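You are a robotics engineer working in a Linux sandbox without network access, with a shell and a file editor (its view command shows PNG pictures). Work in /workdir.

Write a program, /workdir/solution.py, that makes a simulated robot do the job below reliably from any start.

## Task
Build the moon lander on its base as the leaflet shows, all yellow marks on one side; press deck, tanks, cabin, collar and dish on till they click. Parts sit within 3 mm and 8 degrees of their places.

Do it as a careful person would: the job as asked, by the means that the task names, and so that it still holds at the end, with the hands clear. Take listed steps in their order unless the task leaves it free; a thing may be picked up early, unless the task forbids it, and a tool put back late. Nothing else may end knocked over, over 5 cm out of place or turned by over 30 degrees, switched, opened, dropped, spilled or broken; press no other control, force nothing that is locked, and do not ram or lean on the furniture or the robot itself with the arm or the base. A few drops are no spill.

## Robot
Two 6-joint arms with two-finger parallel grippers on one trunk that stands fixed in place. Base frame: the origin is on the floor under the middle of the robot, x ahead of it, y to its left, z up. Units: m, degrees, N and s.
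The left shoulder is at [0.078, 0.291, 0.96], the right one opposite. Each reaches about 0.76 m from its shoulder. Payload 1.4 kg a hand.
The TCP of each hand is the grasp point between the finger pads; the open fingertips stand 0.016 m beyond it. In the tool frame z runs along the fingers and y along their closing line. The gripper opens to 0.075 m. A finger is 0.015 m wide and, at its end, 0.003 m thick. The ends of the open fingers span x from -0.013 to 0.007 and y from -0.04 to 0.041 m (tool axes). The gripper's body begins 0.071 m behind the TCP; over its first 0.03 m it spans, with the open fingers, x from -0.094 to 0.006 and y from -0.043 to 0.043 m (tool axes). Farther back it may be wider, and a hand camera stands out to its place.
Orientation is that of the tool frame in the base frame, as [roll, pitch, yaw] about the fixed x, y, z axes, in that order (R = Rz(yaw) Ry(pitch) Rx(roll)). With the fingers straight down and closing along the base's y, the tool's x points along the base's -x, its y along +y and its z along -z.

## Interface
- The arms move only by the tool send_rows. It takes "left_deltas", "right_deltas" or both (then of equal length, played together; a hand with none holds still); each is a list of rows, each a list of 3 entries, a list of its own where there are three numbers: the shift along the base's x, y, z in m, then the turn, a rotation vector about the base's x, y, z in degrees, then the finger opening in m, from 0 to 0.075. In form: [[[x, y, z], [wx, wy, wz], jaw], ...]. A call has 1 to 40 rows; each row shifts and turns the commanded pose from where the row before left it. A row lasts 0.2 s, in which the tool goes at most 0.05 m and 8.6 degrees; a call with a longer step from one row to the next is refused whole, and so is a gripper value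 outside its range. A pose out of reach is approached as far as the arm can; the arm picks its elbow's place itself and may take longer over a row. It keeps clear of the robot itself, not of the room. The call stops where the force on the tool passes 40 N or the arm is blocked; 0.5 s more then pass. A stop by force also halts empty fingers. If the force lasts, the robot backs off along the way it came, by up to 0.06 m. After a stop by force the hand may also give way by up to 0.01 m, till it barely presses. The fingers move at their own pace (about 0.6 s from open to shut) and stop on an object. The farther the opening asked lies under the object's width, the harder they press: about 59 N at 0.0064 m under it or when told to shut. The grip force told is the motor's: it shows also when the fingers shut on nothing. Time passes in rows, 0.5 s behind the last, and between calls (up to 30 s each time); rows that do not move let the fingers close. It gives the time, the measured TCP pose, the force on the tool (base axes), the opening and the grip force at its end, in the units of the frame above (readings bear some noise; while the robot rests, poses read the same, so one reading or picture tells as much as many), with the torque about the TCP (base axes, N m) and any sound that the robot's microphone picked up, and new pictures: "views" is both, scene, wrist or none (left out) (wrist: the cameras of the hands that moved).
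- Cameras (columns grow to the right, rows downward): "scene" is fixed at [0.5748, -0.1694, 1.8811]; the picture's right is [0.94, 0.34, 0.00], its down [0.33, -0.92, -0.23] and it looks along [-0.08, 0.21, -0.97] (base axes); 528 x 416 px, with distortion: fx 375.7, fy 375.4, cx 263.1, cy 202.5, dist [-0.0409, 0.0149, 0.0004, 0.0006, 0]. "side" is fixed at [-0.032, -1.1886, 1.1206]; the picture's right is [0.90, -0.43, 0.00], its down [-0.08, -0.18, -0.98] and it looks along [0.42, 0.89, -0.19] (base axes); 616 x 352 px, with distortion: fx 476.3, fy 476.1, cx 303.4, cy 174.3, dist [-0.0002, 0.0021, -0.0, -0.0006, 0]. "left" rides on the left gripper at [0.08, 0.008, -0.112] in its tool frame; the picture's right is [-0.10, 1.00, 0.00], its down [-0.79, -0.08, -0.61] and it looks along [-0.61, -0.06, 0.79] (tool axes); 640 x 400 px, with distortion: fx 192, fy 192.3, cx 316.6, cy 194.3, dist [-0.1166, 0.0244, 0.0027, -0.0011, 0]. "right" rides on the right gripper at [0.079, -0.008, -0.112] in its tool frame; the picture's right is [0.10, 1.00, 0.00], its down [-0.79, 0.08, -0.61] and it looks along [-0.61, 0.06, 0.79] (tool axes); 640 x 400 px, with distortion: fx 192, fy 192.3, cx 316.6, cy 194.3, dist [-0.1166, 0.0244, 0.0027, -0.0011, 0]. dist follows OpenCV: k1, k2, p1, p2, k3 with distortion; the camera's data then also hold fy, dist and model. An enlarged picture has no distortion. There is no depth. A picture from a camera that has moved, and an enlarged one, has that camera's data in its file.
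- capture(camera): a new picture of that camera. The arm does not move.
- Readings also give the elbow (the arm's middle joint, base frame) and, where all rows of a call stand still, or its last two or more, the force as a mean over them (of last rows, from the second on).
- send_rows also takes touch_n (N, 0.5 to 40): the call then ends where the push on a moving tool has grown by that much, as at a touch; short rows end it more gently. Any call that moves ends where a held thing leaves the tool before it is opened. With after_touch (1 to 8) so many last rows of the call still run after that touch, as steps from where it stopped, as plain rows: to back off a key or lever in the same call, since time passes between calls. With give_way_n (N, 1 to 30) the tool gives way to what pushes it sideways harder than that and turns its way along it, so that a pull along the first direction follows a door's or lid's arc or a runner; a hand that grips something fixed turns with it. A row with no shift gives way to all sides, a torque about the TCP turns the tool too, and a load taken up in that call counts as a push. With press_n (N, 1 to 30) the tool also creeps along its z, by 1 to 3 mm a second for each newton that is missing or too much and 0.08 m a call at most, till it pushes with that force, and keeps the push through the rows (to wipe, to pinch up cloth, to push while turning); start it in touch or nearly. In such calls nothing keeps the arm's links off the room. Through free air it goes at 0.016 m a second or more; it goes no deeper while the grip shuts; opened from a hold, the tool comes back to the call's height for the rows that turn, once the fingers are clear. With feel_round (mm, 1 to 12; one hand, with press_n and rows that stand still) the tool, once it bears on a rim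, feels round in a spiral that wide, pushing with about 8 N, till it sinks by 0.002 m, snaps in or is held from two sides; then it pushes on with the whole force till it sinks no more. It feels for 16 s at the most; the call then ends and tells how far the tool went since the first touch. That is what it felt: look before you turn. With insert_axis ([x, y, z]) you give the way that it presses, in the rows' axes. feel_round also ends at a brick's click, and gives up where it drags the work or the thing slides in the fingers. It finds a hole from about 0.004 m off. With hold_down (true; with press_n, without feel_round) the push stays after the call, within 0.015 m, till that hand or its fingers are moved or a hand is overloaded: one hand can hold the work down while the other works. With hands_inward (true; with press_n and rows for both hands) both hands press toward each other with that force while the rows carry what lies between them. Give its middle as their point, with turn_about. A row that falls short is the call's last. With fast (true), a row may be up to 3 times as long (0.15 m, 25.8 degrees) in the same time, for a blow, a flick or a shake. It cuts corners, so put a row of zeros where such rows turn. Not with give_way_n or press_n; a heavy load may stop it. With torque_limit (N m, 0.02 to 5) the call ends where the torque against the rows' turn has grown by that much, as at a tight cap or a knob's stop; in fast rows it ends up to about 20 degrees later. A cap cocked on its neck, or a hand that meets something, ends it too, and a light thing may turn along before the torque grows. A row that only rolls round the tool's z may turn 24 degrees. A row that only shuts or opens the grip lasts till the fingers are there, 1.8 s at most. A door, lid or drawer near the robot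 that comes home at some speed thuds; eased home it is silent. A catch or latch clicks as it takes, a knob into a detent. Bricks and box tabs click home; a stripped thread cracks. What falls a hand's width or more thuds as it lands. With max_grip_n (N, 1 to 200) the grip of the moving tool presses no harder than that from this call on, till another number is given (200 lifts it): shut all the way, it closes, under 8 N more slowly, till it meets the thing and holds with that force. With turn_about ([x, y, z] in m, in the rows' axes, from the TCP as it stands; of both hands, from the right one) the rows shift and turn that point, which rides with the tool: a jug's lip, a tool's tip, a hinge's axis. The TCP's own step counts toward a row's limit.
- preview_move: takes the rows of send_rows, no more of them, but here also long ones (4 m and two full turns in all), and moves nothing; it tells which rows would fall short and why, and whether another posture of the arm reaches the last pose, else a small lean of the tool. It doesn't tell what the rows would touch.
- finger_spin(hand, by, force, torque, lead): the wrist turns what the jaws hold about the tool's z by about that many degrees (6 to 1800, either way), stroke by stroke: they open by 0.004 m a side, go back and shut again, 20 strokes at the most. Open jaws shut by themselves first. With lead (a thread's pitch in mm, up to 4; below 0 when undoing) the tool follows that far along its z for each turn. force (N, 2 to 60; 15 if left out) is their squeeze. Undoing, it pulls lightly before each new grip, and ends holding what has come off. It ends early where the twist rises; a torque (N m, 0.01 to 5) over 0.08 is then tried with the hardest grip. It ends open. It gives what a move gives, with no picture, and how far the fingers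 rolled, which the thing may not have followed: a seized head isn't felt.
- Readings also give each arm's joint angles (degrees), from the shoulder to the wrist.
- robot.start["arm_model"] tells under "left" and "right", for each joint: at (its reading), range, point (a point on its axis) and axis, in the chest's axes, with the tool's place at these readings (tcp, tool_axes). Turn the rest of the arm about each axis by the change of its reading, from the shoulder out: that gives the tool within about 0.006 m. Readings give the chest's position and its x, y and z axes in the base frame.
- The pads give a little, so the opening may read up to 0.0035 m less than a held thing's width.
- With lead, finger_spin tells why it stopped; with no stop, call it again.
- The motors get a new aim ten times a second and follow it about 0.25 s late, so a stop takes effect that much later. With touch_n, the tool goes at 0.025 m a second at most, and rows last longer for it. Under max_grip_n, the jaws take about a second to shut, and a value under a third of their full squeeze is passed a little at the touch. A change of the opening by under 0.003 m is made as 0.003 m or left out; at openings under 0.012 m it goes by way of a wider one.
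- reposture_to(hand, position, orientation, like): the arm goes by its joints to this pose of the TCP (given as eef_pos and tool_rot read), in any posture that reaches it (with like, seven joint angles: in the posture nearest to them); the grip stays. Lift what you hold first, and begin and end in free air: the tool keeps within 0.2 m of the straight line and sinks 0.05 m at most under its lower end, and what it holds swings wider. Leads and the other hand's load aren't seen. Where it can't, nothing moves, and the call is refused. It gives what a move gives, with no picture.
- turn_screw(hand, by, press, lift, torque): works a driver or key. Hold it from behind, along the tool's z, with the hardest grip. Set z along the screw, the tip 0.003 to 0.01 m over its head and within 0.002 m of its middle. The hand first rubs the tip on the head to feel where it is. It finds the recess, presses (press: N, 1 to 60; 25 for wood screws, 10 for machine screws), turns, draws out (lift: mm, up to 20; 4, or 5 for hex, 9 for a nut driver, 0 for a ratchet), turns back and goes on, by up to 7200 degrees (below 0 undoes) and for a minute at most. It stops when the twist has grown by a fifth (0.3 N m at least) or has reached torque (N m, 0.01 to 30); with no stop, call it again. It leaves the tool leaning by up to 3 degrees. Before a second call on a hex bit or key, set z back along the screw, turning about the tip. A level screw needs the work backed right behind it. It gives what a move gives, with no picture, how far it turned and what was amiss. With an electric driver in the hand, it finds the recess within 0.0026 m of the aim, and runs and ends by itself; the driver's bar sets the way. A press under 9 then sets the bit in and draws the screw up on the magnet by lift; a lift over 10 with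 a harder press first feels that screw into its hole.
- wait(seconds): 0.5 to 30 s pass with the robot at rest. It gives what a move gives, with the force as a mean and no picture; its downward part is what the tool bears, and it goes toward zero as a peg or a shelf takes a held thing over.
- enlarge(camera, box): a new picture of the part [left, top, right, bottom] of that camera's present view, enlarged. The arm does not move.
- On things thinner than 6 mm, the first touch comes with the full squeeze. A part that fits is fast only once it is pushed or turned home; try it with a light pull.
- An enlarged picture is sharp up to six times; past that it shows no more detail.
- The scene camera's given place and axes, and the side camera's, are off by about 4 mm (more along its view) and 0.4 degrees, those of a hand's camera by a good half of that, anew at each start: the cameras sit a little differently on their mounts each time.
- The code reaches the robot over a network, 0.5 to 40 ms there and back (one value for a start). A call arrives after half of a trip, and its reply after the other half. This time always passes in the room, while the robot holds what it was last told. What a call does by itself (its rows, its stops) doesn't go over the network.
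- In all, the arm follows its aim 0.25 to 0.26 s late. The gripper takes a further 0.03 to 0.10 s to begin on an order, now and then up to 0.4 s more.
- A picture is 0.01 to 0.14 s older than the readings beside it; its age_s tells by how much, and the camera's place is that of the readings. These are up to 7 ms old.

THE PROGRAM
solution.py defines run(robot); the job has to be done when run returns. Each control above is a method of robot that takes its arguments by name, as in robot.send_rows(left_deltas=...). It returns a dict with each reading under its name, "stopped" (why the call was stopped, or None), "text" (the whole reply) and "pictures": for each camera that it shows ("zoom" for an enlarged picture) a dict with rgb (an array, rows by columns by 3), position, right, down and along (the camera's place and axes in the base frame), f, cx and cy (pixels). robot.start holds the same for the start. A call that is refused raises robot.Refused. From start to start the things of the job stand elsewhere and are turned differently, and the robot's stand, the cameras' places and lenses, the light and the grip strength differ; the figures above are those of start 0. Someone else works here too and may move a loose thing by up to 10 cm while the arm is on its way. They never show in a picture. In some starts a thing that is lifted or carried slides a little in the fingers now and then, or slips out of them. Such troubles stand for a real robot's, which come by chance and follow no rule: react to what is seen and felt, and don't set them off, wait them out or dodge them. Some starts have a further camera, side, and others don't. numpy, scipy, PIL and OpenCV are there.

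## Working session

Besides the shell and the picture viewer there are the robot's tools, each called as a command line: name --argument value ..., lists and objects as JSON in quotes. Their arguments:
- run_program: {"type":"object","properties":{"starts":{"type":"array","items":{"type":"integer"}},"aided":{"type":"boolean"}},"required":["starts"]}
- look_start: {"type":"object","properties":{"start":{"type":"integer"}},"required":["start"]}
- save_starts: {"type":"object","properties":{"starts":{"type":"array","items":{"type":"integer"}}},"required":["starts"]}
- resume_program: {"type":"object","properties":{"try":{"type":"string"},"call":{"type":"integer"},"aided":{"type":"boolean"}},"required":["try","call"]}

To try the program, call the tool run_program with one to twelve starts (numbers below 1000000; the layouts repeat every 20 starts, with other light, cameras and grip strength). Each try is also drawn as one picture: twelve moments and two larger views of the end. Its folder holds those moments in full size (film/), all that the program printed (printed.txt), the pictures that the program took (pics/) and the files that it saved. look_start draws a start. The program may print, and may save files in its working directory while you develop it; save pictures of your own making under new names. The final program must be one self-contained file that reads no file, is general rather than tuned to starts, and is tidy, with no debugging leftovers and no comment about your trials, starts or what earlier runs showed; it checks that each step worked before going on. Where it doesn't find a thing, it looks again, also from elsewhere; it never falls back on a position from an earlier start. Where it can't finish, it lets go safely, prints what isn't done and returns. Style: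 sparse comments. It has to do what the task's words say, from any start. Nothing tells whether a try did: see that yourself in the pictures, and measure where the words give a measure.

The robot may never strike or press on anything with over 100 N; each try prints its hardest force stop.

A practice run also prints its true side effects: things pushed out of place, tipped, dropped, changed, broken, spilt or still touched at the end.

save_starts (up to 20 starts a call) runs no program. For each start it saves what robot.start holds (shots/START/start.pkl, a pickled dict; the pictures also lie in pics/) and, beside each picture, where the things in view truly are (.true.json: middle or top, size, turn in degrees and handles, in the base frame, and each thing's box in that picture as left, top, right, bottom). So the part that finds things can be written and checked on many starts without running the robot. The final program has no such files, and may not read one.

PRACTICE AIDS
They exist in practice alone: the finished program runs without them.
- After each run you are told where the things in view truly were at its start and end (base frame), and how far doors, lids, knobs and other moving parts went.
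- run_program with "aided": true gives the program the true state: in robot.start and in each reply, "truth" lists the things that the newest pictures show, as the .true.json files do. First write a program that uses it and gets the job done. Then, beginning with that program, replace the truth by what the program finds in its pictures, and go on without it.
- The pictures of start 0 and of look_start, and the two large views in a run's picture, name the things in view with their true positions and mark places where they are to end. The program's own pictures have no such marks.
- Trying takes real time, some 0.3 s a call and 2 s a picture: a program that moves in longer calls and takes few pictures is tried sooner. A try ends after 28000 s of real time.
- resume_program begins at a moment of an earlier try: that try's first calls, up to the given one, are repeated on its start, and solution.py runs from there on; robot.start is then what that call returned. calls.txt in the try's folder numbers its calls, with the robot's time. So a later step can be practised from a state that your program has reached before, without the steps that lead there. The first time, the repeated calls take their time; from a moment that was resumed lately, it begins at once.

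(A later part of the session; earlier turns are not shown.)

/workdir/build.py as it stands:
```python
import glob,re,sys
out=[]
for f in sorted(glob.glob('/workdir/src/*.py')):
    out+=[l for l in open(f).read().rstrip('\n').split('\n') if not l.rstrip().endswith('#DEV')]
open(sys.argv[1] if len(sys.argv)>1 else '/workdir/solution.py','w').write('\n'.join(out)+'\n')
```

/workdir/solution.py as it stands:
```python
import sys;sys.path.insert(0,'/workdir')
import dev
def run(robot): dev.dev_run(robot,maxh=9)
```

run_program --starts '[167,168,169,170,171,172,173]'

```text
start 167: the program ran to its end; ended at 1534 s after 1182 calls; force stops 0; side effects: none; picture: runs/058_start167/film.png
truly, at the start (base frame, m): engine bell middle [0.514, 0.172, 0.766], turned 145.0 degrees; landing leg middle [0.568, -0.359, 0.758], turned -131.0 degrees; landing leg middle [0.665, -0.246, 0.783], turned -180.0 degrees; landing leg middle [0.473, -0.251, 0.758], turned -69.0 degrees; landing leg middle [0.647, -0.345, 0.758], turned 11.0 degrees; solar wing middle [0.501, -0.153, 0.756], turned -179.0 degrees; solar wing middle [0.432, -0.066, 0.756], turned -33.0 degrees; moon rover middle [0.548, -0.221, 0.758], turned 164.0 degrees; descent deck middle [0.656, 0.212, 0.774], turned -12.0 degrees; orange lander tank middle [0.65, 0.443, 0.754], turned -158.0 degrees; orange lander tank middle [0.432, 0.18, 0.763], turned -105.0 degrees; white lander tank middle [0.391, 0.342, 0.753], turned 82.0 degrees; white lander tank middle [0.458, 0.272, 0.763], turned -77.0 degrees; crew cabin middle [0.551, 0.496, 0.763], turned 175.0 degrees; docking collar middle [0.653, -0.295, 0.759], turned 168.0 degrees; dish antenna middle [0.468, -0.377, 0.761],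 turned -128.0 degrees
truly, at the end (base frame, m): engine bell middle [0.601, 0.0, 0.79], turned 108.0 degrees; landing leg middle [0.55, 0.051, 0.799], turned 136.0 degrees; landing leg middle [0.551, -0.05, 0.799], turned -135.0 degrees; landing leg middle [0.652, -0.051, 0.799], turned -46.0 degrees; landing leg middle [0.652, 0.051, 0.799], turned 44.0 degrees; solar wing middle [0.601, -0.077, 0.86], turned -90.0 degrees; solar wing middle [0.601, 0.077, 0.86], turned 90.0 degrees; moon rover middle [0.524, 0.001, 0.774], turned 90.0 degrees; descent deck middle [0.601, 0.0, 0.833], turned -90.0 degrees; orange lander tank middle [0.601, 0.04, 0.833], turned 145.0 degrees; orange lander tank middle [0.601, -0.04, 0.833], turned -143.0 degrees; white lander tank middle [0.641, 0.0, 0.833], turned -177.0 degrees; white lander tank middle [0.561, 0.0, 0.833], turned -27.0 degrees; crew cabin middle [0.601, 0.0, 0.873], turned -90.0 degrees; docking collar middle [0.601, 0.0, 0.9], turned -176.0 degrees; dish antenna middle [0.601, 0.0, 0.916], turned -120.0 degrees
Trying again: the left arm was stopped
The lander is built.

start 168: the program ran to its end; ended at 1166 s after 912 calls; force stops 0; side effects: none; picture: runs/058_start168/film.png
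truly, at the start (base frame, m): engine bell middle [0.281, 0.077, 0.766], turned 78.0 degrees; landing leg middle [0.513, -0.228, 0.783], turned -120.0 degrees; landing leg middle [0.386, -0.255, 0.758], turned -79.0 degrees; landing leg middle [0.515, -0.294, 0.783], turned -180.0 degrees; landing leg middle [0.514, -0.384, 0.754], turned -122.0 degrees; solar wing middle [0.417, -0.17, 0.756], turned -80.0 degrees; solar wing middle [0.292, -0.024, 0.756], turned 122.0 degrees; moon rover middle [0.31, -0.278, 0.758], turned -42.0 degrees; descent deck middle [0.485, 0.195, 0.774], turned -90.0 degrees; orange lander tank middle [0.4, 0.376, 0.763], turned -49.0 degrees; orange lander tank middle [0.319, 0.263, 0.763], turned 124.0 degrees; white lander tank middle [0.346, 0.45, 0.754], turned 3.0 degrees; white lander tank middle [0.29, 0.217, 0.763], turned 167.0 degrees; crew cabin middle [0.589, 0.447, 0.763], turned -5.0 degrees; docking collar middle [0.324, -0.356, 0.759], turned 15.0 degrees; dish antenna middle [0.39, -0.396, 0.761], turned -141.0 degrees
truly, at the end (base frame, m): engine bell middle [0.451, 0.0, 0.79], turned 86.0 degrees; landing leg middle [0.4, -0.051, 0.799], turned -135.0 degrees; landing leg middle [0.501, -0.051, 0.799], turned -45.0 degrees; landing leg middle [0.4, 0.051, 0.799], turned 133.0 degrees; landing leg middle [0.501, 0.051, 0.799], turned 45.0 degrees; solar wing middle [0.451, -0.077, 0.86], turned -90.0 degrees; solar wing middle [0.45, 0.077, 0.86], turned 90.0 degrees; moon rover middle [0.373, 0.0, 0.774], turned -90.0 degrees; descent deck middle [0.451, 0.0, 0.833], turned -90.0 degrees; orange lander tank middle [0.45, 0.04, 0.833], turned -135.0 degrees; orange lander tank middle [0.451, -0.04, 0.833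], turned 151.0 degrees; white lander tank middle [0.491, 0.0, 0.833], turned 29.0 degrees; white lander tank middle [0.411, 0.0, 0.833], turned -101.0 degrees; crew cabin middle [0.451, 0.0, 0.873], turned -90.0 degrees; docking collar middle [0.451, 0.0, 0.9], turned 7.0 degrees; dish antenna middle [0.451, 0.0, 0.916], turned -124.0 degrees
Trying again: the bell is not where it was
The lander is built.

start 169: the program ran to its end; ended at 1268 s after 966 calls; force stops 0; side effects: none; picture: runs/058_start169/film.png
truly, at the start (base frame, m): engine bell middle [0.415, 0.095, 0.766], turned -90.0 degrees; landing leg middle [0.599, -0.447, 0.754], turned -100.0 degrees; landing leg middle [0.469, -0.464, 0.754], turned 27.0 degrees; landing leg middle [0.609, -0.237, 0.758], turned -152.0 degrees; landing leg middle [0.615, -0.392, 0.783], turned -180.0 degrees; solar wing middle [0.386, -0.074, 0.756], turned -137.0 degrees; solar wing middle [0.446, -0.214, 0.756], turned -12.0 degrees; moon rover middle [0.396, -0.294, 0.758], turned 39.0 degrees; descent deck middle [0.591, 0.175, 0.774], turned -62.0 degrees; orange lander tank middle [0.535, 0.376, 0.754], turned -156.0 degrees; orange lander tank middle [0.462, 0.159, 0.763], turned -81.0 degrees; white lander tank middle [0.457, 0.414, 0.754], turned 76.0 degrees; white lander tank middle [0.387, 0.219, 0.763], turned 136.0 degrees; crew cabin middle [0.678, 0.317, 0.772], turned -176.0 degrees; docking collar middle [0.507, -0.307, 0.759], turned -104.0 degrees; dish antenna middle [0.414, -0.419, 0.761], turned -24.0 degrees
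truly, at the end (base frame, m): engine bell middle [0.55, -0.05, 0.79], turned -53.0 degrees; landing leg middle [0.5, 0.0, 0.799], turned 135.0 degrees; landing leg middle [0.602, -0.1, 0.799], turned -43.0 degrees; landing leg middle [0.602, 0.001, 0.799], turned 44.0 degrees; landing leg middle [0.5, -0.1, 0.799], turned -135.0 degrees; solar wing middle [0.55, 0.027, 0.86], turned 90.0 degrees; solar wing middle [0.551, -0.127, 0.86], turned -90.0 degrees; moon rover middle [0.473, -0.05, 0.774], turned 90.0 degrees; descent deck middle [0.551, -0.05, 0.833], turned -90.0 degrees; orange lander tank middle [0.55, -0.01, 0.833], turned -166.0 degrees; orange lander tank middle [0.551, -0.09, 0.833], turned -66.0 degrees; white lander tank middle [0.591, -0.05, 0.833], turned 89.0 degrees; white lander tank middle [0.511, -0.05, 0.833], turned 118.0 degrees; crew cabin middle [0.551, -0.05, 0.873], turned -90.0 degrees; docking collar middle [0.551, -0.05, 0.9], turned -51.0 degrees; dish antenna middle [0.551, -0.05, 0.916], turned 51.0 degrees
Trying again: the bell is not where it was
The lander is built.

start 170: the program ran to its end; ended at 1294 s after 977 calls; force stops 0; side effects: none; picture: runs/058_start170/film.png
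truly, at the start (base frame, m): engine bell middle [0.394, 0.144, 0.766], turned 147.0 degrees; landing leg middle [0.615, -0.198, 0.783], turned -180.0 degrees; landing leg middle [0.414, -0.182, 0.758], turned -98.0 degrees; landing leg middle [0.568, -0.255, 0.758], turned 20.0 degrees; landing leg middle [0.465, -0.408, 0.754], turned 51.0 degrees; solar wing middle [0.555, -0.141, 0.756], turned -2.0 degrees; solar wing middle [0.391, -0.04, 0.756], turned 78.0 degrees; moon rover middle [0.413, -0.298, 0.758], turned 113.0 degrees; descent deck middle [0.585, 0.195, 0.774], turned -90.0 degrees; orange lander tank middle [0.46, 0.396, 0.763], turned 123.0 degrees; orange lander tank middle [0.475, 0.235, 0.763], turned -90.0 degrees; white lander tank middle [0.391, 0.427, 0.754], turned -112.0 degrees; white lander tank middle [0.403, 0.223, 0.763], turned -102.0 degrees; crew cabin middle [0.575, 0.409, 0.771], turned -137.0 degrees; docking collar middle [0.591, -0.387, 0.759], turned -112.0 degrees; dish antenna middle [0.517, -0.272, 0.761], turned 86.0 degrees
truly, at the end (base frame, m): engine bell middle [0.55, 0.0, 0.79], turned 143.0 degrees; landing leg middle [0.5, -0.051, 0.799], turned -135.0 degrees; landing leg middle [0.5, 0.05, 0.799], turned 135.0 degrees; landing leg middle [0.601, 0.051, 0.799], turned 46.0 degrees; landing leg middle [0.601, -0.051, 0.799], turned -45.0 degrees; solar wing middle [0.549, 0.077, 0.86], turned 91.0 degrees; solar wing middle [0.552, -0.077, 0.86], turned -89.0 degrees; moon rover middle [0.473, 0.0, 0.774], turned 90.0 degrees; descent deck middle [0.551, 0.0, 0.833], turned -90.0 degrees; orange lander tank middle [0.55, 0.04, 0.833], turned 23.0 degrees; orange lander tank middle [0.551, -0.04, 0.833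], turned -48.0 degrees; white lander tank middle [0.591, 0.0, 0.833], turned -91.0 degrees; white lander tank middle [0.511, 0.0, 0.833], turned -124.0 degrees; crew cabin middle [0.551, 0.0, 0.873], turned -89.0 degrees; docking collar middle [0.551, 0.0, 0.9], turned -127.0 degrees; dish antenna middle [0.551, 0.0, 0.916], turned 83.0 degrees
Trying again: the rover is not where it was
The lander is built.

start 171: the program ran to its end; ended at 1224 s after 953 calls; force stops 0; side effects: none; picture: runs/058_start171/film.png
truly, at the start (base frame, m): engine bell middle [0.348, 0.227, 0.766], turned -40.0 degrees; landing leg middle [0.363, -0.241, 0.758], turned -163.0 degrees; landing leg middle [0.442, -0.192, 0.758], turned 116.0 degrees; landing leg middle [0.565, -0.194, 0.783], turned 180.0 degrees; landing leg middle [0.564, -0.236, 0.761], turned -45.0 degrees; solar wing middle [0.48, -0.086, 0.756], turned -90.0 degrees; solar wing middle [0.4, -0.086, 0.756], turned -90.0 degrees; moon rover middle [0.361, -0.167, 0.758], turned 50.0 degrees; descent deck middle [0.535, 0.295, 0.774], turned -90.0 degrees; orange lander tank middle [0.439, 0.439, 0.763], turned 51.0 degrees; orange lander tank middle [0.425, 0.335, 0.763], turned -90.0 degrees; white lander tank middle [0.367, 0.383, 0.763], turned -13.0 degrees; white lander tank middle [0.377, 0.311, 0.763], turned -62.0 degrees; crew cabin middle [0.647, 0.46, 0.769], turned 103.0 degrees; docking collar middle [0.489, -0.309, 0.756], turned -34.0 degrees; dish antenna middle [0.433, -0.262, 0.761], turned 175.0 degrees
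truly, at the end (base frame, m): engine bell middle [0.5, 0.1, 0.79], turned 7.0 degrees; landing leg middle [0.551, 0.049, 0.799], turned -46.0 degrees; landing leg middle [0.45, 0.151, 0.799], turned 134.0 degrees; landing leg middle [0.45, 0.049, 0.799], turned -135.0 degrees; landing leg middle [0.551, 0.151, 0.799], turned 46.0 degrees; solar wing middle [0.5, 0.177, 0.86], turned 90.0 degrees; solar wing middle [0.501, 0.023, 0.86], turned -90.0 degrees; moon rover middle [0.424, 0.1, 0.774], turned 90.0 degrees; descent deck middle [0.5, 0.1, 0.833], turned -90.0 degrees; orange lander tank middle [0.5, 0.14, 0.833], turned -128.0 degrees; orange lander tank middle [0.5, 0.06, 0.833], turned 102.0 degrees; white lander tank middle [0.46, 0.1, 0.833], turned -57.0 degrees; white lander tank middle [0.54, 0.1, 0.833], turned -74.0 degrees; crew cabin middle [0.5, 0.1, 0.873], turned -90.0 degrees; docking collar middle [0.5, 0.1, 0.9], turned 116.0 degrees; dish antenna middle [0.5, 0.1, 0.916], turned -164.0 degrees
Trying again: the collar is not where it was
The lander is built.

start 172: the program ran to its end; ended at 1165 s after 878 calls; force stops 0; side effects: none; picture: runs/058_start172/film.png
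truly, at the start (base frame, m): engine bell middle [0.32, 0.079, 0.766], turned 21.0 degrees; landing leg middle [0.565, -0.298, 0.783], turned -180.0 degrees; landing leg middle [0.539, -0.376, 0.758], turned 52.0 degrees; landing leg middle [0.443, -0.374, 0.758], turned 27.0 degrees; landing leg middle [0.565, -0.442, 0.783], turned -180.0 degrees; solar wing middle [0.48, -0.286, 0.756], turned -90.0 degrees; solar wing middle [0.323, -0.242, 0.756], turned 70.0 degrees; moon rover middle [0.35, -0.389, 0.758], turned 134.0 degrees; descent deck middle [0.535, 0.095, 0.774], turned -90.0 degrees; orange lander tank middle [0.626, 0.221, 0.763], turned 168.0 degrees; orange lander tank middle [0.327, 0.148, 0.763], turned -171.0 degrees; white lander tank middle [0.464, 0.374, 0.754], turned 150.0 degrees; white lander tank middle [0.424, 0.082, 0.763], turned 135.0 degrees; crew cabin middle [0.505, 0.276, 0.772], turned 103.0 degrees; docking collar middle [0.371, -0.493, 0.759], turned -164.0 degrees; dish antenna middle [0.499, -0.472, 0.761], turned -152.0 degrees
truly, at the end (base frame, m): engine bell middle [0.5, -0.1, 0.79], turned -30.0 degrees; landing leg middle [0.449, -0.05, 0.799], turned 137.0 degrees; landing leg middle [0.552, -0.049, 0.799], turned 45.0 degrees; landing leg middle [0.552, -0.15, 0.799], turned -42.0 degrees; landing leg middle [0.45, -0.151, 0.799], turned -135.0 degrees; solar wing middle [0.5, -0.177, 0.86], turned -90.0 degrees; solar wing middle [0.5, -0.023, 0.86], turned 90.0 degrees; moon rover middle [0.424, -0.1, 0.774], turned 91.0 degrees; descent deck middle [0.501, -0.1, 0.833], turned -90.0 degrees; orange lander tank middle [0.501, -0.06, 0.833], turned 67.0 degrees; orange lander tank middle [0.5, -0.14,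 0.833], turned -109.0 degrees; white lander tank middle [0.541, -0.1, 0.833], turned 150.0 degrees; white lander tank middle [0.461, -0.1, 0.833], turned 123.0 degrees; crew cabin middle [0.501, -0.1, 0.873], turned -90.0 degrees; docking collar middle [0.501, -0.1, 0.9], turned -120.0 degrees; dish antenna middle [0.501, -0.1, 0.916], turned -145.0 degrees
The lander is built.

start 173: the program ran to its end; ended at 1286 s after 938 calls; force stops 0; side effects: none; picture: runs/058_start173/film.png
truly, at the start (base frame, m): engine bell middle [0.372, -0.071, 0.766], turned -9.0 degrees; landing leg middle [0.615, -0.248, 0.783], turned -180.0 degrees; landing leg middle [0.581, -0.467, 0.754], turned 45.0 degrees; landing leg middle [0.44, -0.34, 0.758], turned -93.0 degrees; landing leg middle [0.574, -0.314, 0.758], turned 170.0 degrees; solar wing middle [0.53, -0.236, 0.756], turned -90.0 degrees; solar wing middle [0.443, -0.192, 0.756], turned -11.0 degrees; moon rover middle [0.482, -0.332, 0.758], turned 179.0 degrees; descent deck middle [0.608, 0.139, 0.774], turned 23.0 degrees; orange lander tank middle [0.578, 0.33, 0.763], turned 87.0 degrees; orange lander tank middle [0.475, 0.185, 0.763], turned -90.0 degrees; white lander tank middle [0.489, 0.273, 0.763], turned 57.0 degrees; white lander tank middle [0.378, 0.152, 0.763], turned 94.0 degrees; crew cabin middle [0.516, 0.414, 0.763], turned -172.0 degrees; docking collar middle [0.395, -0.297, 0.759], turned -18.0 degrees; dish antenna middle [0.496, -0.443, 0.761], turned -46.0 degrees
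truly, at the end (base frame, m): engine bell middle [0.55, -0.05, 0.79], turned 27.0 degrees; landing leg middle [0.5, -0.1, 0.799], turned -135.0 degrees; landing leg middle [0.601, -0.101, 0.799], turned -45.0 degrees; landing leg middle [0.601, 0.001, 0.799], turned 45.0 degrees; landing leg middle [0.5, 0.001, 0.799], turned 134.0 degrees; solar wing middle [0.551, 0.027, 0.86], turned 90.0 degrees; solar wing middle [0.55, -0.127, 0.86], turned -90.0 degrees; moon rover middle [0.473, -0.05, 0.774], turned -90.0 degrees; descent deck middle [0.551, -0.05, 0.833], turned -90.0 degrees; orange lander tank middle [0.551, -0.01, 0.833], turned 0.0 degrees; orange lander tank middle [0.55, -0.09, 0.833], turned -57.0 degrees; white lander tank middle [0.591, -0.05, 0.833], turned 54.0 degrees; white lander tank middle [0.511, -0.05, 0.833], turned 90.0 degrees; crew cabin middle [0.551, -0.05, 0.873], turned -90.0 degrees; docking collar middle [0.551, -0.05, 0.9], turned 68.0 degrees; dish antenna middle [0.551, -0.05, 0.916], turned 23.0 degrees
Trying again: the fingers missed the leg
The lander is built.
```

```bash
cd /workdir; for r in runs/058*; do echo $r snaps $(grep -c "snap" $r/out.txt); done; grep -h HITCH runs/058*/out.txt; grep ENDS runs/058*/out.txt | head -70; tail -3 runs/058_start167/out.txt
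```

```text
runs/058_start167 snaps 8
runs/058_start168 snaps 8
runs/058_start169 snaps 8
runs/058_start170 snaps 8
runs/058_start171 snaps 8
runs/058_start172 snaps 8
runs/058_start173 snaps 8
 897.4 HITCH send < follow < set_down < advance < <lambda> < persist the left arm was stopped
  59.0 HITCH inspect < pick < advance < <lambda> < persist the bell is not where it was
  56.8 HITCH inspect < pick < advance < <lambda> < persist the bell is not where it was
 134.7 HITCH inspect < pick < advance < <lambda> < persist the rover is not where it was
1056.4 HITCH inspect < pick < advance < <lambda> < persist the collar is not where it was
 426.6 HITCH close < pick < advance < <lambda> < persist the fingers missed the leg
runs/058_start167/out.txt: 705.3   ENDS 82 32
runs/058_start167/out.txt: 718.3   ENDS 109 72
runs/058_start167/out.txt: 764.4   ENDS 43 0
runs/058_start167/out.txt: 777.9   ENDS 68 43
runs/058_start167/out.txt: 827.4   ENDS 87 42
runs/058_start167/out.txt: 840.5   ENDS 111 75
runs/058_start167/out.txt: 886.5   ENDS 32 0
runs/058_start167/out.txt: 937.7   ENDS 51 -13
runs/058_start167/out.txt: 969.0   ENDS 53 3
runs/058_start167/out.txt: 982.8   ENDS 71 28
runs/058_start168/out.txt: 642.8   ENDS 52 18
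runs/058_start168/out.txt: 654.4   ENDS 95 49
runs/058_start168/out.txt: 691.8   ENDS 83 44
runs/058_start168/out.txt: 704.9   ENDS 96 82
runs/058_start168/out.txt: 757.9   ENDS 83 42
runs/058_start168/out.txt: 771.2   ENDS 100 85
runs/058_start168/out.txt: 819.8   ENDS 64 32
runs/058_start168/out.txt: 831.6   ENDS 102 69
runs/058_start169/out.txt: 675.8   ENDS 74 26
runs/058_start169/out.txt: 688.6   ENDS 111 78
runs/058_start169/out.txt: 738.1   ENDS 39 -1
runs/058_start169/out.txt: 751.0   ENDS 58 14
runs/058_start169/out.txt: 792.3   ENDS 83 32
runs/058_start169/out.txt: 804.5   ENDS 96 56
runs/058_start169/out.txt: 849.7   ENDS 36 -5
runs/058_start169/out.txt: 864.0   ENDS 61 12
runs/058_start170/out.txt: 660.6   ENDS 75 37
runs/058_start170/out.txt: 673.8   ENDS 85 57
runs/058_start170/out.txt: 713.2   ENDS 63 23
runs/058_start170/out.txt: 725.4   ENDS 86 48
runs/058_start170/out.txt: 775.8   ENDS 73 32
runs/058_start170/out.txt: 788.4   ENDS 104 51
runs/058_start170/out.txt: 842.5   ENDS 46 5
runs/058_start170/out.txt: 857.4   ENDS 83 61
runs/058_start171/out.txt: 579.5   ENDS 89 42
runs/058_start171/out.txt: 597.7   ENDS 109 88
runs/058_start171/out.txt: 649.9   ENDS 80 48
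runs/058_start171/out.txt: 666.9   ENDS 111 88
runs/058_start171/out.txt: 709.7   ENDS 56 19
runs/058_start171/out.txt: 720.7   ENDS 113 66
runs/058_start171/out.txt: 765.5   ENDS 69 27
runs/058_start171/out.txt: 779.0   ENDS 104 69
runs/058_start172/out.txt: 574.2   ENDS 79 36
runs/058_start172/out.txt: 587.2   ENDS 107 67
runs/058_start172/out.txt: 633.4   ENDS 82 41
runs/058_start172/out.txt: 647.7   ENDS 111 88
runs/058_start172/out.txt: 688.8   ENDS 70 30
runs/058_start172/out.txt: 700.6   ENDS 89 48
runs/058_start172/out.txt: 748.0   ENDS 41 -10
runs/058_start172/out.txt: 763.1   ENDS 94 69
runs/058_start173/out.txt: 668.4   ENDS 65 32
runs/058_start173/out.txt: 679.2   ENDS 79 51
runs/058_start173/out.txt: 723.3   ENDS 77 35
runs/058_start173/out.txt: 734.8   ENDS 100 62
runs/058_start173/out.txt: 788.8   ENDS 83 43
runs/058_start173/out.txt: 801.5   ENDS 109 73
runs/058_start173/out.txt: 851.4   ENDS 47 6
runs/058_start173/out.txt: 865.4   ENDS 65 -2
1527.3   route right spare 2.0 rows 14 [0. 0.] [0. 0.]
1533.5   follow right step [-62.07 -34.69  13.72  36.28  26.93  33.82] miss [ 0.92 -0.53 -0.05 -1.12 -0.25 -0.08]
1533.5 cpu 153 real 2522 MB 435
```

View /workdir/runs/058_start167/film.png

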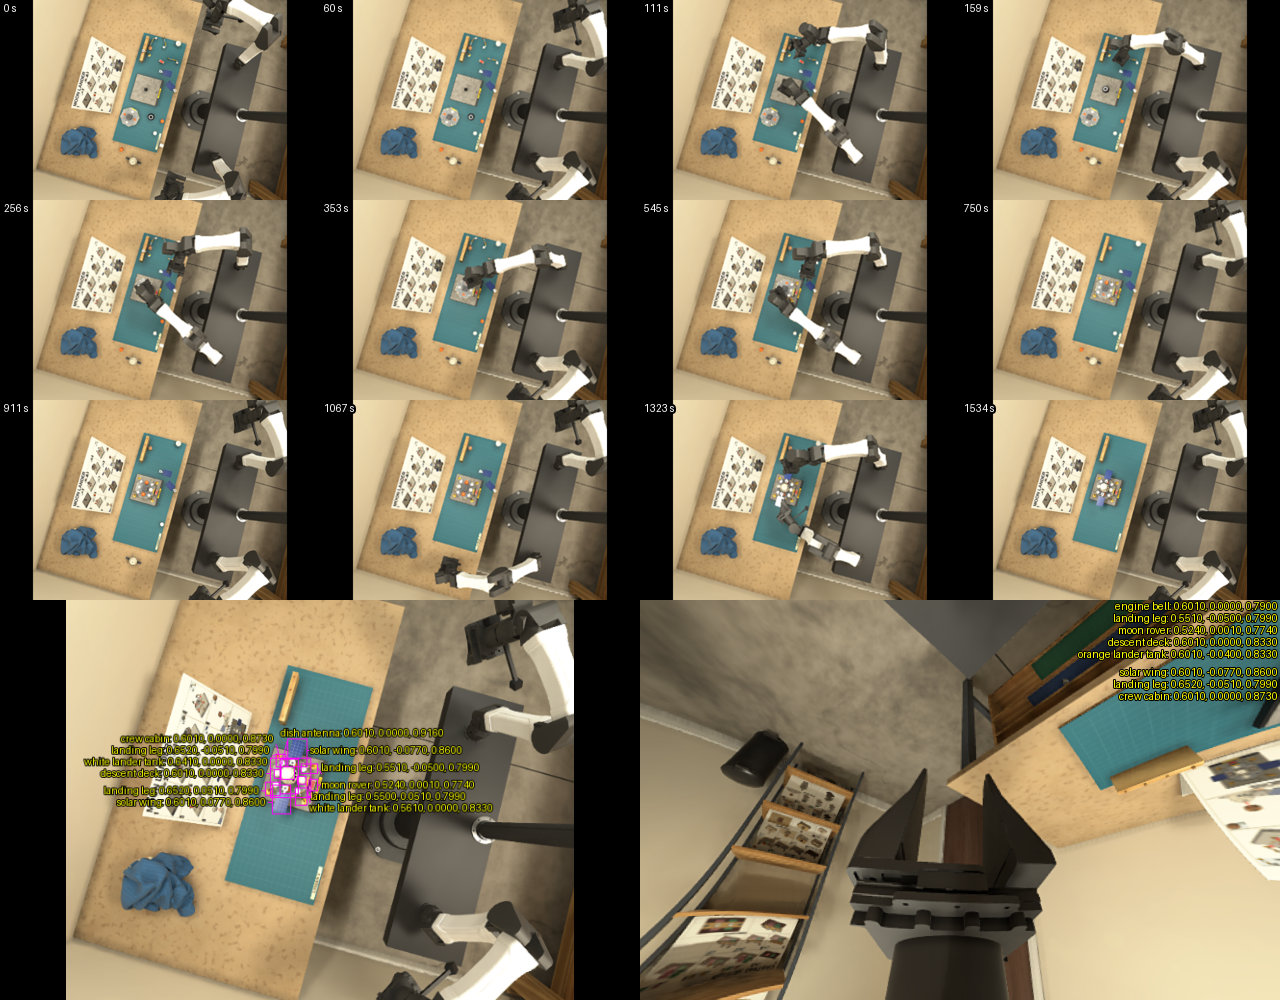

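```bash
cd /workdir && python build.py /tmp/built.py && python lint.py /tmp/built.py; sed -n 1,600p /tmp/built.py
```

```text
unused globals ['run']
unused method Steps pick
unused method Steps set_down
unused method Steps hand_over
unused method Steps fit
long []
lines 2673
"""Builds the moon lander: finds every part by its shape, plans a grip, and fits it under visual control."""
import contextlib
import copy
import functools
import itertools
import re
from dataclasses import dataclass, field, replace

import cv2
import numpy as np
from scipy.optimize import least_squares
from scipy.spatial.transform import Rotation

MM = 0.001
EX, EY, EZ = np.eye(3)
HANDS = ("left", "right")


# ---------------------------------------------------------------- frames

def unit(v):
    v = np.asarray(v, float)
    return v / np.maximum(np.linalg.norm(v, axis=-1, keepdims=True), 1e-12)


def norm(v):
    return np.linalg.norm(v, axis=-1)


def rot(vector):
    """Rotation matrices of rotation vectors in radians."""
    v = np.asarray(vector, float)
    return Rotation.from_rotvec(v.reshape(-1, 3)).as_matrix().reshape(v.shape + (3,))


def turn(axis, degrees):
    return rot(np.radians(np.asarray(degrees, float))[..., None] * axis)


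def rotvec(R):
    return Rotation.from_matrix(R.reshape(-1, 3, 3)).as_rotvec().reshape(R.shape[:-1])


def frame(R=np.eye(3), p=(0, 0, 0)):
    R, p = np.asarray(R, float), np.asarray(p, float)
    T = np.zeros(np.broadcast_shapes(R.shape[:-2], p.shape[:-1]) + (4, 4))
    T[..., :3, :3], T[..., :3, 3], T[..., 3, 3] = R, p, 1
    return T


def inv(T):
    R = np.swapaxes(T[..., :3, :3], -1, -2)
    return frame(R, -(R @ T[..., :3, 3:])[..., 0])


def apply(T, points):
    return points @ np.swapaxes(T[..., :3, :3], -1, -2) + (T[..., None, :3, 3] if T.ndim > 2 else T[:3, 3])


def shifted(T, by):
    return frame(T[..., :3, :3], T[..., :3, 3] + by)


def raised(T, by):
    return shifted(T, by * EZ)


def nudged(T, twist):
    """T shifted by twist[:3] and turned about its own origin by twist[3:], both in the outer axes."""
    return frame(rot(twist[..., 3:]) @ T[..., :3, :3], T[..., :3, 3] + twist[..., :3])


def between(A, B):
    """The twist for which nudged(A, twist) is B."""
    return np.concatenate([B[..., :3, 3] - A[..., :3, 3],
                           rotvec(B[..., :3, :3] @ np.swapaxes(A[..., :3, :3], -1, -2))], -1)


def angle(a, b):
    return np.degrees(np.arccos(np.clip(np.sum(unit(a) * unit(b), -1), -1, 1)))


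def swing(a, b):
    """The smallest rotation that takes direction a to direction b."""
    axis = np.cross(a, b)
    if norm(axis) < 1e-9:
        axis = np.cross(a, EX if abs(a[0]) < 0.9 else EY)
    return turn(unit(axis), angle(a, b))


# ---------------------------------------------------------------- shapes

def ring(r, z, n=24, x=0, y=0, phase=0.0):
    a = (np.arange(n) + phase) * 2 * np.pi / n
    return np.stack([x + r * np.cos(a), y + r * np.sin(a), np.full(n, float(z))], 1)


def rect(a, b, z, x=0, y=0, cut=0):
    """Outline with half sides a and b, and corners cut off by cut."""
    quarter = [(a, b - cut), (a - cut, b)] if cut else [(a, b)]
    half = quarter + [(-u, v) for u, v in quarter[::-1]]
    return np.array([(x + u, y + v, z) for u, v in half + [(-u, -v) for u, v in half]], float)


def spun(outline, degrees):
    return outline @ turn(EZ, degrees).T


class Solid:
    """A convex body through a stack of outlines."""

    def __init__(self, rings):
        self.rings = rings
        after = np.roll(rings, -1, 1)
        self.sides = unit(np.cross(after[1:] - rings[:-1], rings[1:] - after[:-1]))
        self.caps = unit(np.cross(rings, after).sum(1)[[0, -1]]) * [[-1], [1]]
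        self.normals = np.vstack([self.sides.reshape(-1, 3), self.caps])
        self.corners = rings.reshape(-1, 3)
        self.offsets = (self.corners @ self.normals.T).max(0)
        self.centre = (self.corners.min(0) + self.corners.max(0)) / 2
        self.radius = norm(self.corners - self.centre).max()

    def distance(self, points):
        return (points @ self.normals.T - self.offsets).max(-1)

    def entry(self, eye, rays, grow=0.0):
        """After what multiple of each ray from the eye it enters the body; infinite if it passes by."""
        to, length = self.centre - eye, norm(rays)
        entry = np.full(len(rays), np.inf)
        near = np.flatnonzero(to @ to - np.maximum(rays @ to / length, 0) ** 2 < (self.radius + abs(grow)) ** 2)
        if len(near):
            slope = rays[near] @ self.normals.T
            t = (self.offsets + grow - self.normals @ eye) / np.where(abs(slope) < 1e-12, 1e-12, slope)
            enter = np.where(slope <= -1e-12, t, 0).max(1, initial=0)
            entry[near] = np.where(enter < np.where(slope > -1e-12, t, np.inf).min(1), enter, np.inf)
        return entry


class Shape:
    """Convex bodies and painted lines, given in mm, with points along every edge that a camera may see."""
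    OUTLINE, CREASE, RIDGE = range(3)

    def __init__(self, step=1.0):
        self.step, self.solids, self.colours, self.lines, self.patches, self.bands = step, [], [], [], [], []

    def loft(self, colour, *rings, creases=True):
        solid = Solid(np.array(rings) * MM)
        R, S = solid.rings, solid.sides
        faces = np.concatenate([np.broadcast_to(solid.caps[0], S[:1].shape), S,
                                np.broadcast_to(solid.caps[1], S[:1].shape)])
        for a, b, m, n in ((R, np.roll(R, -1, 1), faces[:-1], faces[1:]), (R[:-1], R[1:], np.roll(S, 1, 1), S)):
            a, b, m, n = (v.reshape(-1, 3) for v in (a, b, m, n))
            self.lines.append((a, b, m, n, (np.sum(m * n, 1) < 0.84) * creases))
        self.solids.append(solid)
        self.colours.append(colour)

    def lathe(self, colour, *profile, n=24, **where):
        self.loft(colour, *(ring(r, z, n, **where) for r, z in profile))

    def block(self, colour, a, b, z0, z1, x=0, y=0, cut=0, chamfer=0, spin=0):
        rings = [rect(a, b, z0, x, y, cut), rect(a, b, z1 - chamfer * 1.5, x, y, cut)]
        rings += [rect(a - chamfer, b - chamfer, z1, x, y, cut)] if chamfer else []
        self.loft(colour, *(spun(r, spin) for r in rings))

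    def rod(self, colour, r, a, b, n=12):
        R = swing(EZ, unit(np.subtract(b, a)))
        self.loft(colour, ring(r, 0, n) @ R.T + a, ring(r, 0, n) @ R.T + b)

    def mark(self, outline, facing=None, colour=None, kind=CREASE, closed=True):
        """A line on a surface; with a colour, the outline of a patch."""
        a, b = outline * MM, np.roll(outline, -1, 0) * MM
        if not closed:
            a, b = a[:-1], b[:-1]
        n = unit((a + b) * [1, 1, 0]) if facing is None else np.tile(unit(facing), (len(a), 1))
        self.lines.append((a, b, n, n, np.full(len(a), kind)))
        if colour:
            self.patches.append((colour, a, n[0]))

    def band(self, colour, r, low, high):
        self.mark(ring(r, low))
        self.mark(ring(r, high))
        self.bands.append((colour, low * MM, high * MM))

    def finish(self):
        a, b, m, n, kind = (np.concatenate(v) for v in zip(*self.lines))
        count = np.ceil(norm(b - a) / (self.step * MM)).astype(int).clip(1)
        k = np.repeat(np.arange(len(a)), count)
        part = (np.arange(len(k)) - (np.cumsum(count) - count)[k] + 0.5) / count[k]
        self.points = a[k] + (b - a)[k] * part[:, None]
        self.spans = (b - a)[k] / count[k, None]
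        self.face_a, self.face_b, self.kind = m[k], n[k], kind[k]
        self.lot = (np.arange(len(k)) * 0.6180339887) % 1
        self.corners = np.vstack([s.corners for s in self.solids])
        self.low, self.high = self.corners.min(0), self.corners.max(0)
        self.centre = (self.low + self.high) / 2
        self.radius = norm(self.corners - self.centre).max()
        return self

    def sample(self, count):
        return self.points[self.lot < count / len(self.lot)]

    def hides(self, eye, points, grow):
        hidden = np.zeros(len(points), bool)
        rays, to = unit(points - eye), self.centre - eye
        near = np.flatnonzero(norm(to - np.maximum(rays @ to, 0)[:, None] * rays) < self.radius + abs(grow))
        if len(near):
            hidden[near] = np.any([s.entry(eye, points[near] - eye, grow) < 1 for s in self.solids], 0)
        return hidden

    def cast(self, eye, rays):
        """Where the rays from the eye meet the shape, as multiples of them, and its colour there."""
        entries = np.array([s.entry(eye, rays) for s in self.solids])
        depth, colours = entries.min(0), np.array(self.colours, object)[entries.argmin(0)]
        points = eye + rays * np.minimum(depth, 9)[:, None]
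        for colour, low, high in self.bands:
            colours[(low < points[:, 2]) & (points[:, 2] < high)] = colour
        for colour, outline, facing in self.patches:
            inward = np.cross(facing, np.roll(outline, -1, 0) - outline)
            sides = points @ inward.T - (outline * inward).sum(1)
            colours[(abs((points - outline[0]) @ facing) < MM) & (abs(np.sign(sides).sum(1)) == len(outline))] = colour
        return depth, colours

    def distance(self, points):
        return np.min([s.distance(points) for s in self.solids], 0)


# ---------------------------------------------------------------- the kit, in mm
# A part's origin is the mouth of its socket, z points up and its yellow mark faces -x.

def line(*points):
    return np.array(points, float)


def mat_shape():
    s = Shape(3.0)
    s.block("mat", 160, 400, -2, 0)
    s.block("wood", 160, 400, -9, -2)
    for y in range(-380, 381, 20):
        y += (-0.15, 0.16, -0.31, 0, 0.31)[y // 20 % 5]
        s.mark(line((-140, y, 0), (140, y, 0)), EZ, kind=Shape.RIDGE, closed=False)
    for x in range(-140, 141, 20):
        s.mark(line((x, -380, 0), (x, 380, 0)), EZ, kind=Shape.RIDGE, closed=False)
    s.mark(rect(6.7, 57.4, 0, -149.6, 323.2), EZ, "label")
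    return s.finish()


def base_shape():
    s = Shape(1.5)
    s.block("dark", 97.4, 94.8, 0, 12.5, x=-6.4)
    s.block("moon", 89.5, 91.8, 12.5, 15.3, x=-0.7)
    s.lathe("dark", (13, 15.3), (13, 23.6))
    s.lathe("dark", (8.95, 23.6), (8.95, 55.9), (8, 57.8))
    s.block("dark", 4, 6, 57.8, 73.7, chamfer=1.1)
    s.block("dark", 3, 6, 15.3, 21.4, x=-77, chamfer=0.9)
    s.mark(rect(5.1, 35.2, 12.6, -97.1), EZ, "yellow")
    return s.finish()


def rack_shape():
    s = Shape(1.5)
    s.block("wood", 9.9, 89.9, 0, 53.8)
    for y in (-72, -24, 24, 72):
        s.block("wood", 2.8, 2.8, 53.8, 60, y=y, chamfer=0.7)
    return s.finish()


def bell_shape():
    s = Shape()
    s.lathe("dark", (25.1, 0), (24.7, 5.3))
    s.lathe("dark", (23.5, 5.3), (22, 11))
    s.lathe("dark", (20.8, 11), (15.1, 24))
    s.lathe("chrome", (15.1, 24), (15.1, 33.7))
    s.mark(ring(9.45, 33.7), EZ)
    return s.finish()


def tank_shape(colour):
    s = Shape()
    s.lathe(colour, (10.9, 0), (12.75, 2.5), (13.08, 3.3), (13.08, 20.5), (12.57, 22), (10.74, 25), (7.77, 27), (3, 28))
    s.band("chrome", 13.08, 10.8, 13.9)
    s.mark(ring(4.3, 0), -EZ)
    return s.finish()


def collar_shape():
    s = Shape()
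    s.lathe("copper", (14.1, 0), (14.1, 13.15))
    s.lathe("chrome", (3, 13.15), (3, 19.9), (2.04, 21.2), n=16)
    s.band("dark", 14.1, 3.86, 5.82)
    s.mark(ring(4.3, 0), -EZ, "dark")
    return s.finish()


def dish_shape():
    s = Shape()
    s.lathe("chrome", (10, 0), (10, 12))
    s.lathe("white", (10, 12), (18.5, 15.6), (19.1, 25.1))
    s.mark(ring(17.5, 25.1), EZ)
    return s.finish()


def rover_shape():
    s = Shape()
    s.block("white", 17, 8, 0, 17.7)
    for x, side in itertools.product((-11, 0, 11), (-1, 1)):
        s.rod("dark", 4.5, (x, side * 8, 4.66), (x, side * 11.05, 4.66), 16)
    s.mark(rect(14.1, 6.6, 18.35), EZ, "red")
    return s.finish()


KNEE, ANKLE = np.array([19.15, 0, 4.75]), np.array([38.05, 0, -50])


def leg_shape():
    s = Shape()
    s.block("chrome", 7.85, 7.85, 0, 13.75, cut=1.37)
    s.mark(rect(3.5, 3.5, 13.75), EZ)
    s.mark(rect(3.5, 3.5, 0), -EZ)
    middle = KNEE + 0.52 * (ANKLE - KNEE)
    s.rod("chrome", 2.2, (7, 0, 6.5), KNEE)
    s.rod("gold", 2.96, KNEE, middle)
    s.rod("chrome", 2.03, middle, ANKLE)
    s.lathe("gold", (7.95, -54), (10, -51.1), (10, -50.3), x=ANKLE[0])
    return s.finish()


def wing_shape():
    s = Shape()
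    s.block("chrome", 7.9, 8.9, 0, 13.75, cut=1.46)
    s.mark(rect(3.4, 3.4, 13.75), EZ)
    s.block("chrome", 5.1, 2.86, 0, 2.7, x=13)
    s.block("blue", 31, 21.95, 0, 2, x=49.1)
    for x in np.linspace(18.1, 80.1, 7)[1:-1]:
        s.mark(line((x, -21.95, 2), (x, 21.95, 2)), EZ, kind=Shape.RIDGE, closed=False)
    for y in (-11, 0, 11):
        s.mark(line((18.1, y, 2), (80.1, y, 2)), EZ, kind=Shape.RIDGE, closed=False)
    return s.finish()


def deck_shape():
    s = Shape()
    corner = 1 / np.cos(np.pi / 8)
    s.lathe("gold", (61.8 * corner, 0), (61.8 * corner, 10.2), n=8, phase=0.5)
    s.lathe("grey", (61.3 * corner, 10.2), (61.3 * corner, 12.1), n=8, phase=0.5)
    s.block("dark", 16.9, 16.9, 12.1, 41.75, cut=3)
    s.block("dark", 4, 7, 41.75, 51, chamfer=1.2)
    for k, colour in enumerate(("white", "orange") * 2):
        x, y, _ = turn(EZ, 90 * k) @ [40, 0, 0]
        s.lathe(colour, (4, 12.1), (4, 18.7), (2.77, 19.9), n=16, x=x, y=y)
        s.mark(ring(8.9, 12.2, 24, x, y), EZ, colour)
        s.block("chrome", 3.03, 3.03, 12.1, 21.7, x=52, chamfer=0.9, spin=45 + 90 * k)
    s.mark(rect(2.9, 15.9, 12.2, -58), EZ, "yellow")
    return s.finish()


def cabin_shape():
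    s = Shape()
    corner = 1 / np.cos(np.pi / 12)
    s.lathe("cream", (27.1 * corner, 0), (27.1 * corner, 23.9), (17.07 * corner, 40), n=12, phase=0.5)
    s.lathe("cream", (4.1, 40), (4.1, 45.3), (2.8, 46.85), n=16)
    s.block("dark", 6.9, 56, 0, 4.76)
    for y in (-41.05, 41.05):
        s.block("dark", 3, 3, 4.76, 16, y=y, chamfer=0.9)
    window = line((-24.9, -4, 27.7), (-24.9, 4, 27.7), (-20.2, 4, 35.3), (-20.2, -4, 35.3))
    for a in (-30, 0, 30):
        s.mark(spun(window, a), spun(line(-0.85, 0, 0.53), a), "dark")
    s.mark(line((-27.3, -6, 2.2), (-27.3, 6, 2.2), (-27.3, 6, 20.3), (-27.3, -6, 20.3)), -EX, "yellow")
    return s.finish()


# ---------------------------------------------------------------- the hand and its grips, in tool axes

FINGER = line((16, -4.7, 2.9, 0), (-10.6, -29.7, 7.5, 0.8), (-36, -58, 18, 3.1), (-47, -80, 22, 4), (-59, -94, 22, 4.5))
PAD, EYE = line((-1, 0, 10), (80, 0, -112)) * MM
WIDEST = 0.075


def finger_shape(side):
    s = Shape()
    rings = [line((6.7, 0, z), (6.7, side * thick, z), (back, side * thick, z), (back, side * recess, z))[::side]
             for z, back, thick, recess in FINGER]
    for upper, lower in zip(rings[1:], rings):
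        s.loft("dark", upper, lower, creases=False)
    return s.finish()


def palm_shape():
    s = Shape(5.0)
    s.block("dark", 52, 48, -88, -56, x=-44)
    s.lathe("dark", (36, -230), (36, -88), n=8, x=-44)
    return s.finish()


def camera_shape():
    s = Shape(5.0)
    s.block("dark", 44, 6, -131, -119, x=36)
    s.block("dark", 13, 21, -137, -111, x=89)
    return s.finish()


def link_shape():
    s = Shape(100.0)
    s.lathe("white", (30, -62), (65, -27), (65, 27), (30, 62), n=10)
    return s.finish()


def hand_balls():
    """Balls that fill the hand: centre, radius and the side to which each moves with the opening."""
    balls, z = [], 14.6
    while z > -52:
        back, thick = (np.interp(-z, -FINGER[:, 0], FINGER[:, k]) for k in (1, 2))
        r = thick / 2
        for x, side in itertools.product(np.linspace(back + r, 6.7 - r, int((6.7 - back) / (1.9 * r)) + 2), (-1, 1)):
            balls.append((x, side * r, z, r, side))
        z -= 1.6 * r
    for z, side in itertools.product(range(-8, -50, -5), (-1, 1)):
        thick = np.interp(-z, -FINGER[:, 0], FINGER[:, 2])
        balls += [(4.9, side * y, z, 2, side) for y in (1.8, thick - 1.8)]
    balls += [(x, y, -70, 17, 0) for x in (-82, -56, -31, -6) for y in (-33, -11, 11, 33)]
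    balls += [(-90, 11 * side, -54, 7, side) for side in (-1, 1)]
    balls += [(x, 0, -125, 9, 0) for x in (0, 20, 40, 60)] + [(89, y, -124, 17, 0) for y in (-8, 8)]
    balls += [(-44, 0, -110, 34, 0), (-44, 0, -170, 56, 0)]
    balls = np.array(balls)
    return balls[:, :3] * MM, balls[:, 3] * MM, balls[:, 4]


FINGERS = {side: finger_shape(side) for side in (-1, 1)}
PALM, CAMERA, LINK = palm_shape(), camera_shape(), link_shape()
BALLS, RADII, SIDES = hand_balls()


def hand_shapes(T, opening):
    return [(shape, T @ frame(p=side * opening / 2 * EY)) for side, shape in FINGERS.items()] + [(PALM, T), (CAMERA, T)]


def hand_at(T, opening, some=slice(None)):
    """Centres of the hand's balls for tool poses T."""
    local = BALLS[some] + np.asarray(opening)[..., None, None] / 2 * SIDES[some, None] * EY
    return local @ np.swapaxes(T[..., :3, :3], -1, -2) + T[..., None, :3, 3]


@dataclass
class Grip:
    """The tool's pose in a part's axes; a firm grip is one with which the part can be fitted."""
    T: np.ndarray
    width: float
    cost: float = 0.0
    firm: bool = True

    @property
    def least(self):
        """The least opening that can be read while the part is held."""
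        return max(self.width - 0.0045, 0.0003)

    def tipped(self, degrees):
        """The tool's poses when it is tipped about the line between its pads."""
        return self.T @ frame(turn(EY, degrees), PAD) @ frame(p=-PAD)


def leaning(closing, down, lean):
    return turn(closing, -lean) @ np.stack([np.cross(closing, down), closing, down], 1)


LEANS = (-30, -20, -10, 0, 8, 16, 23, 29, 35, 40, 45, 50)
STEEP = (-135, -120, -105, -90, -75, -62, -52, -44, -37, 58, 68, 79, 90, 105, 120, 135)


def grips_from_above(width, headings, floors, leans=LEANS, cost=0.0, back=0.0):
    """Grips across the part's axis with the fingertips down to each floor; higher floors cost more."""
    grips = []
    for spin, (k, floor), lean in itertools.product(headings, enumerate(floors), leans):
        R = leaning(turn(EZ, spin) @ EY, -EZ, lean)
        tips = (line((6.7, 0, 16), (-4.7, 0, 16)) * MM - PAD) @ R[2]
        T = frame(R, turn(EZ, spin) @ [-back * MM, 0, floor * MM - tips.min()] - R @ PAD)
        grips.append(Grip(T, width * MM, cost + 0.4 * k + min(((lean - 15) / 45) ** 2, 2), abs(lean) < 60))
    return grips


def grips_around(centre, closing, down, width, leans, cost=0.0, firm=False):
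    """Grips at a point, with the hand either way round."""
    grips = []
    for side, lean in itertools.product((1, -1), leans):
        R = leaning(side * unit(closing), unit(down), lean)
        T = frame(R, np.multiply(centre, MM) - R @ PAD)
        grips.append(Grip(T, width * MM, cost + ((lean - 10) / 45) ** 2, firm))
    return grips


def across(centre, width, axis=EZ, count=6):
    """Ways to pinch a round piece."""
    return [(centre, swing(EZ, axis) @ turn(EZ, 180 * k / count) @ EY, width) for k in range(count)]


def leg_pinches():
    strut = [across(KNEE + share * (ANKLE - KNEE), width, ANKLE - KNEE) for share, width in ((0.3, 5.9), (0.68, 4.1))]
    return sum(strut, [((0, 0, 6.9), EY, 15.7), ((0, 0, 6.9), EZ, 13.75)] + across(ANKLE - EZ, 20))


def leg_grips():
    strut = unit(ANKLE - KNEE)
    grips = grips_from_above(15.7, (0, 180), (3,))
    grips += grips_from_above(20.2, (45, 135, 225, 315), (3,), LEANS[6:], 1.5)
    grips += grips_from_above(15.7, (90, 270), (7,), LEANS[8:], 2.0, 3.4)
    grips += grips_around((0, 1, 6.9), EZ, -EY, 13.75, (0, 15, 30, 42), 0.3)
    for (share, width), roll in itertools.product(((0.3, 5.9), (0.68, 4.1)), (0, 20, -20, 60, 120, 180, -60, -90, 90)):
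        down = turn(strut, roll) @ -EY
        grips += grips_around(KNEE + share * (ANKLE - KNEE) - 1.5 * down, np.cross(down, strut), down, width,
                              (-15, 5, 25, 40) if abs(roll) <= 20 else (5, 30), 0.5 * (roll != 0))
    return grips


def wing_grips():
    grips = grips_from_above(17.8, (0, 180), (3,))
    grips += grips_from_above(21.8, (45, 135, 225, 315), (5,), LEANS[6:], 1.5, 2.5)
    grips += grips_from_above(15.8, (90, 270), (6,), LEANS[7:], 1.0, 3.5)
    for side in (-1, 1):
        grips += grips_around((36, -13 * side, 1), EZ, (-0.4, side, 0), 2, (-15, 10), 1.5, True)
    return grips


# ---------------------------------------------------------------- parts and their places

@dataclass(eq=False)
class Kind:
    """A sort of part: the ways round it fits, what carries it, its seats there and the height of their peg.
    Where its grips are of no use, it is pinched from any side: at a point, along a line, over a width."""
    name: str
    shape: Shape
    ways: int
    carrier: str
    seats: list
    peg: float
    clicks: bool
    grips: list
    pinches: list
    rests: list = field(default_factory=lambda: [np.eye(3)])

    @property
    def round(self):
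        return self.ways > 2

    @property
    def marked(self):
        return self.name in ("deck", "cabin")

    @property
    def spins(self):
        return frame(turn(EZ, np.arange(self.ways) * 360 / self.ways))

    def spare_grips(self):
        return [Grip(frame(R, np.multiply(centre, MM) - R @ (PAD + off * MM)), width * MM, 2 + norm(off) / 5, False)
                for centre, closing, width in self.pinches for side in (1, -1)
                for off in line((0, 0, 0), (0, 0, 2.5), (4.5, 0, 1))
                for R in leaning(side * closing, swing(EZ, closing) @ EX, np.arange(0, 360, 10))]


def seat(z, out=0, spin=0):
    return frame(turn(EZ, spin)) @ frame(p=np.array([out, 0, z]) * MM)


def tank_kind(colour, spin):
    grips = grips_from_above(26.1, (0,), (4, 9, 13)) + grips_from_above(26.1, (0,), (5,), STEEP)
    grips += grips_around((0, 0, 14), EZ, EX, 28, (0,), 1.5)
    return Kind(colour + " tank", tank_shape(colour), 24, "deck", [seat(11.9, 40, spin + a) for a in (0, 180)],
                8 * MM, True, grips, [((0, 0, 13), EY, 26.1), ((0, 0, 14), EZ, 28)], [np.eye(3), turn(EY, 93)])


MAT, BASE, RACK = mat_shape(), base_shape(), rack_shape()
KINDS = {kind.name: kind for kind in (
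    Kind("rover", rover_shape(), 2, "base", [frame(turn(EZ, 90), (-0.077, 0, 0.016))], 5.4 * MM, False,
         grips_from_above(34, (90,), (4, 7)) + grips_from_above(16, (0,), (10.5,), cost=0.7),
         [((0, 0, 10), EX, 34), ((0, 0, 13.5), EY, 16), ((0, 0, 9), EZ, 18)]),
    Kind("bell", bell_shape(), 24, "base", [seat(24)], 49.7 * MM, False, grips_from_above(30.2, (0,), (24,)),
         [((0, 0, 29), EY, 30.2)]),
    Kind("deck", deck_shape(), 1, "base", [seat(58.3)], 15.4 * MM, True,
         grips_from_above(33.8, (0, 90, 180, 270), (22,))
         + grips_from_above(43.6, (45, 135, 225, 315), (22,), LEANS[5:], 2.0), across((0, 0, 32), 33.8, count=2)),
    Kind("leg", leg_shape(), 1, "deck", [seat(12.1, 52, a) for a in (45, 135, 225, 315)], 9.6 * MM, False,
         leg_grips(), leg_pinches(), [turn(EX, 91.5), np.eye(3)]),
    tank_kind("white", 0),
    tank_kind("orange", 90),
    Kind("cabin", cabin_shape(), 1, "deck", [seat(41.75)], 9.25 * MM, True,
         grips_from_above(54.2, [a for a in range(0, 360, 30) if a % 180], (8, 14), LEANS[2:]),
         across((0, 0, 20), 54.2, count=12)),
    Kind("wing", wing_shape(), 1, "cabin", [seat(4.76, 41.05, a) for a in (90, 270)], 11.2 * MM, False,
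         wing_grips(), [((0, 0, 7), EY, 17.8), ((0, 0, 7), EZ, 13.75)]),
    Kind("collar", collar_shape(), 24, "cabin", [seat(40)], 6.85 * MM, True,
         grips_from_above(28.2, (0,), (2.5,), LEANS + STEEP), [((0, 0, 7), EY, 28.2)]),
    Kind("dish", dish_shape(), 24, "collar", [seat(13.15)], 8.05 * MM, True,
         grips_from_above(38, (0,), (11,), LEANS + STEEP),
         [((0, 0, 19), EY, 38), ((0, 0, 6), EY, 20)], [np.eye(3), turn(EY, 61)]))}
FIXTURES = Kind("base", BASE, 1, "", [], 0, False, [], []), Kind("rack", RACK, 2, "", [], 0, False, [], [])
STEPS = (("rover", "bell"), ("deck",), ("leg",), ("white tank", "orange tank"), ("cabin",), ("wing",), ("collar",),
         ("dish",))


# ---------------------------------------------------------------- pictures and edge fitting

HALF_TURN = frame(turn(EZ, 180))
```

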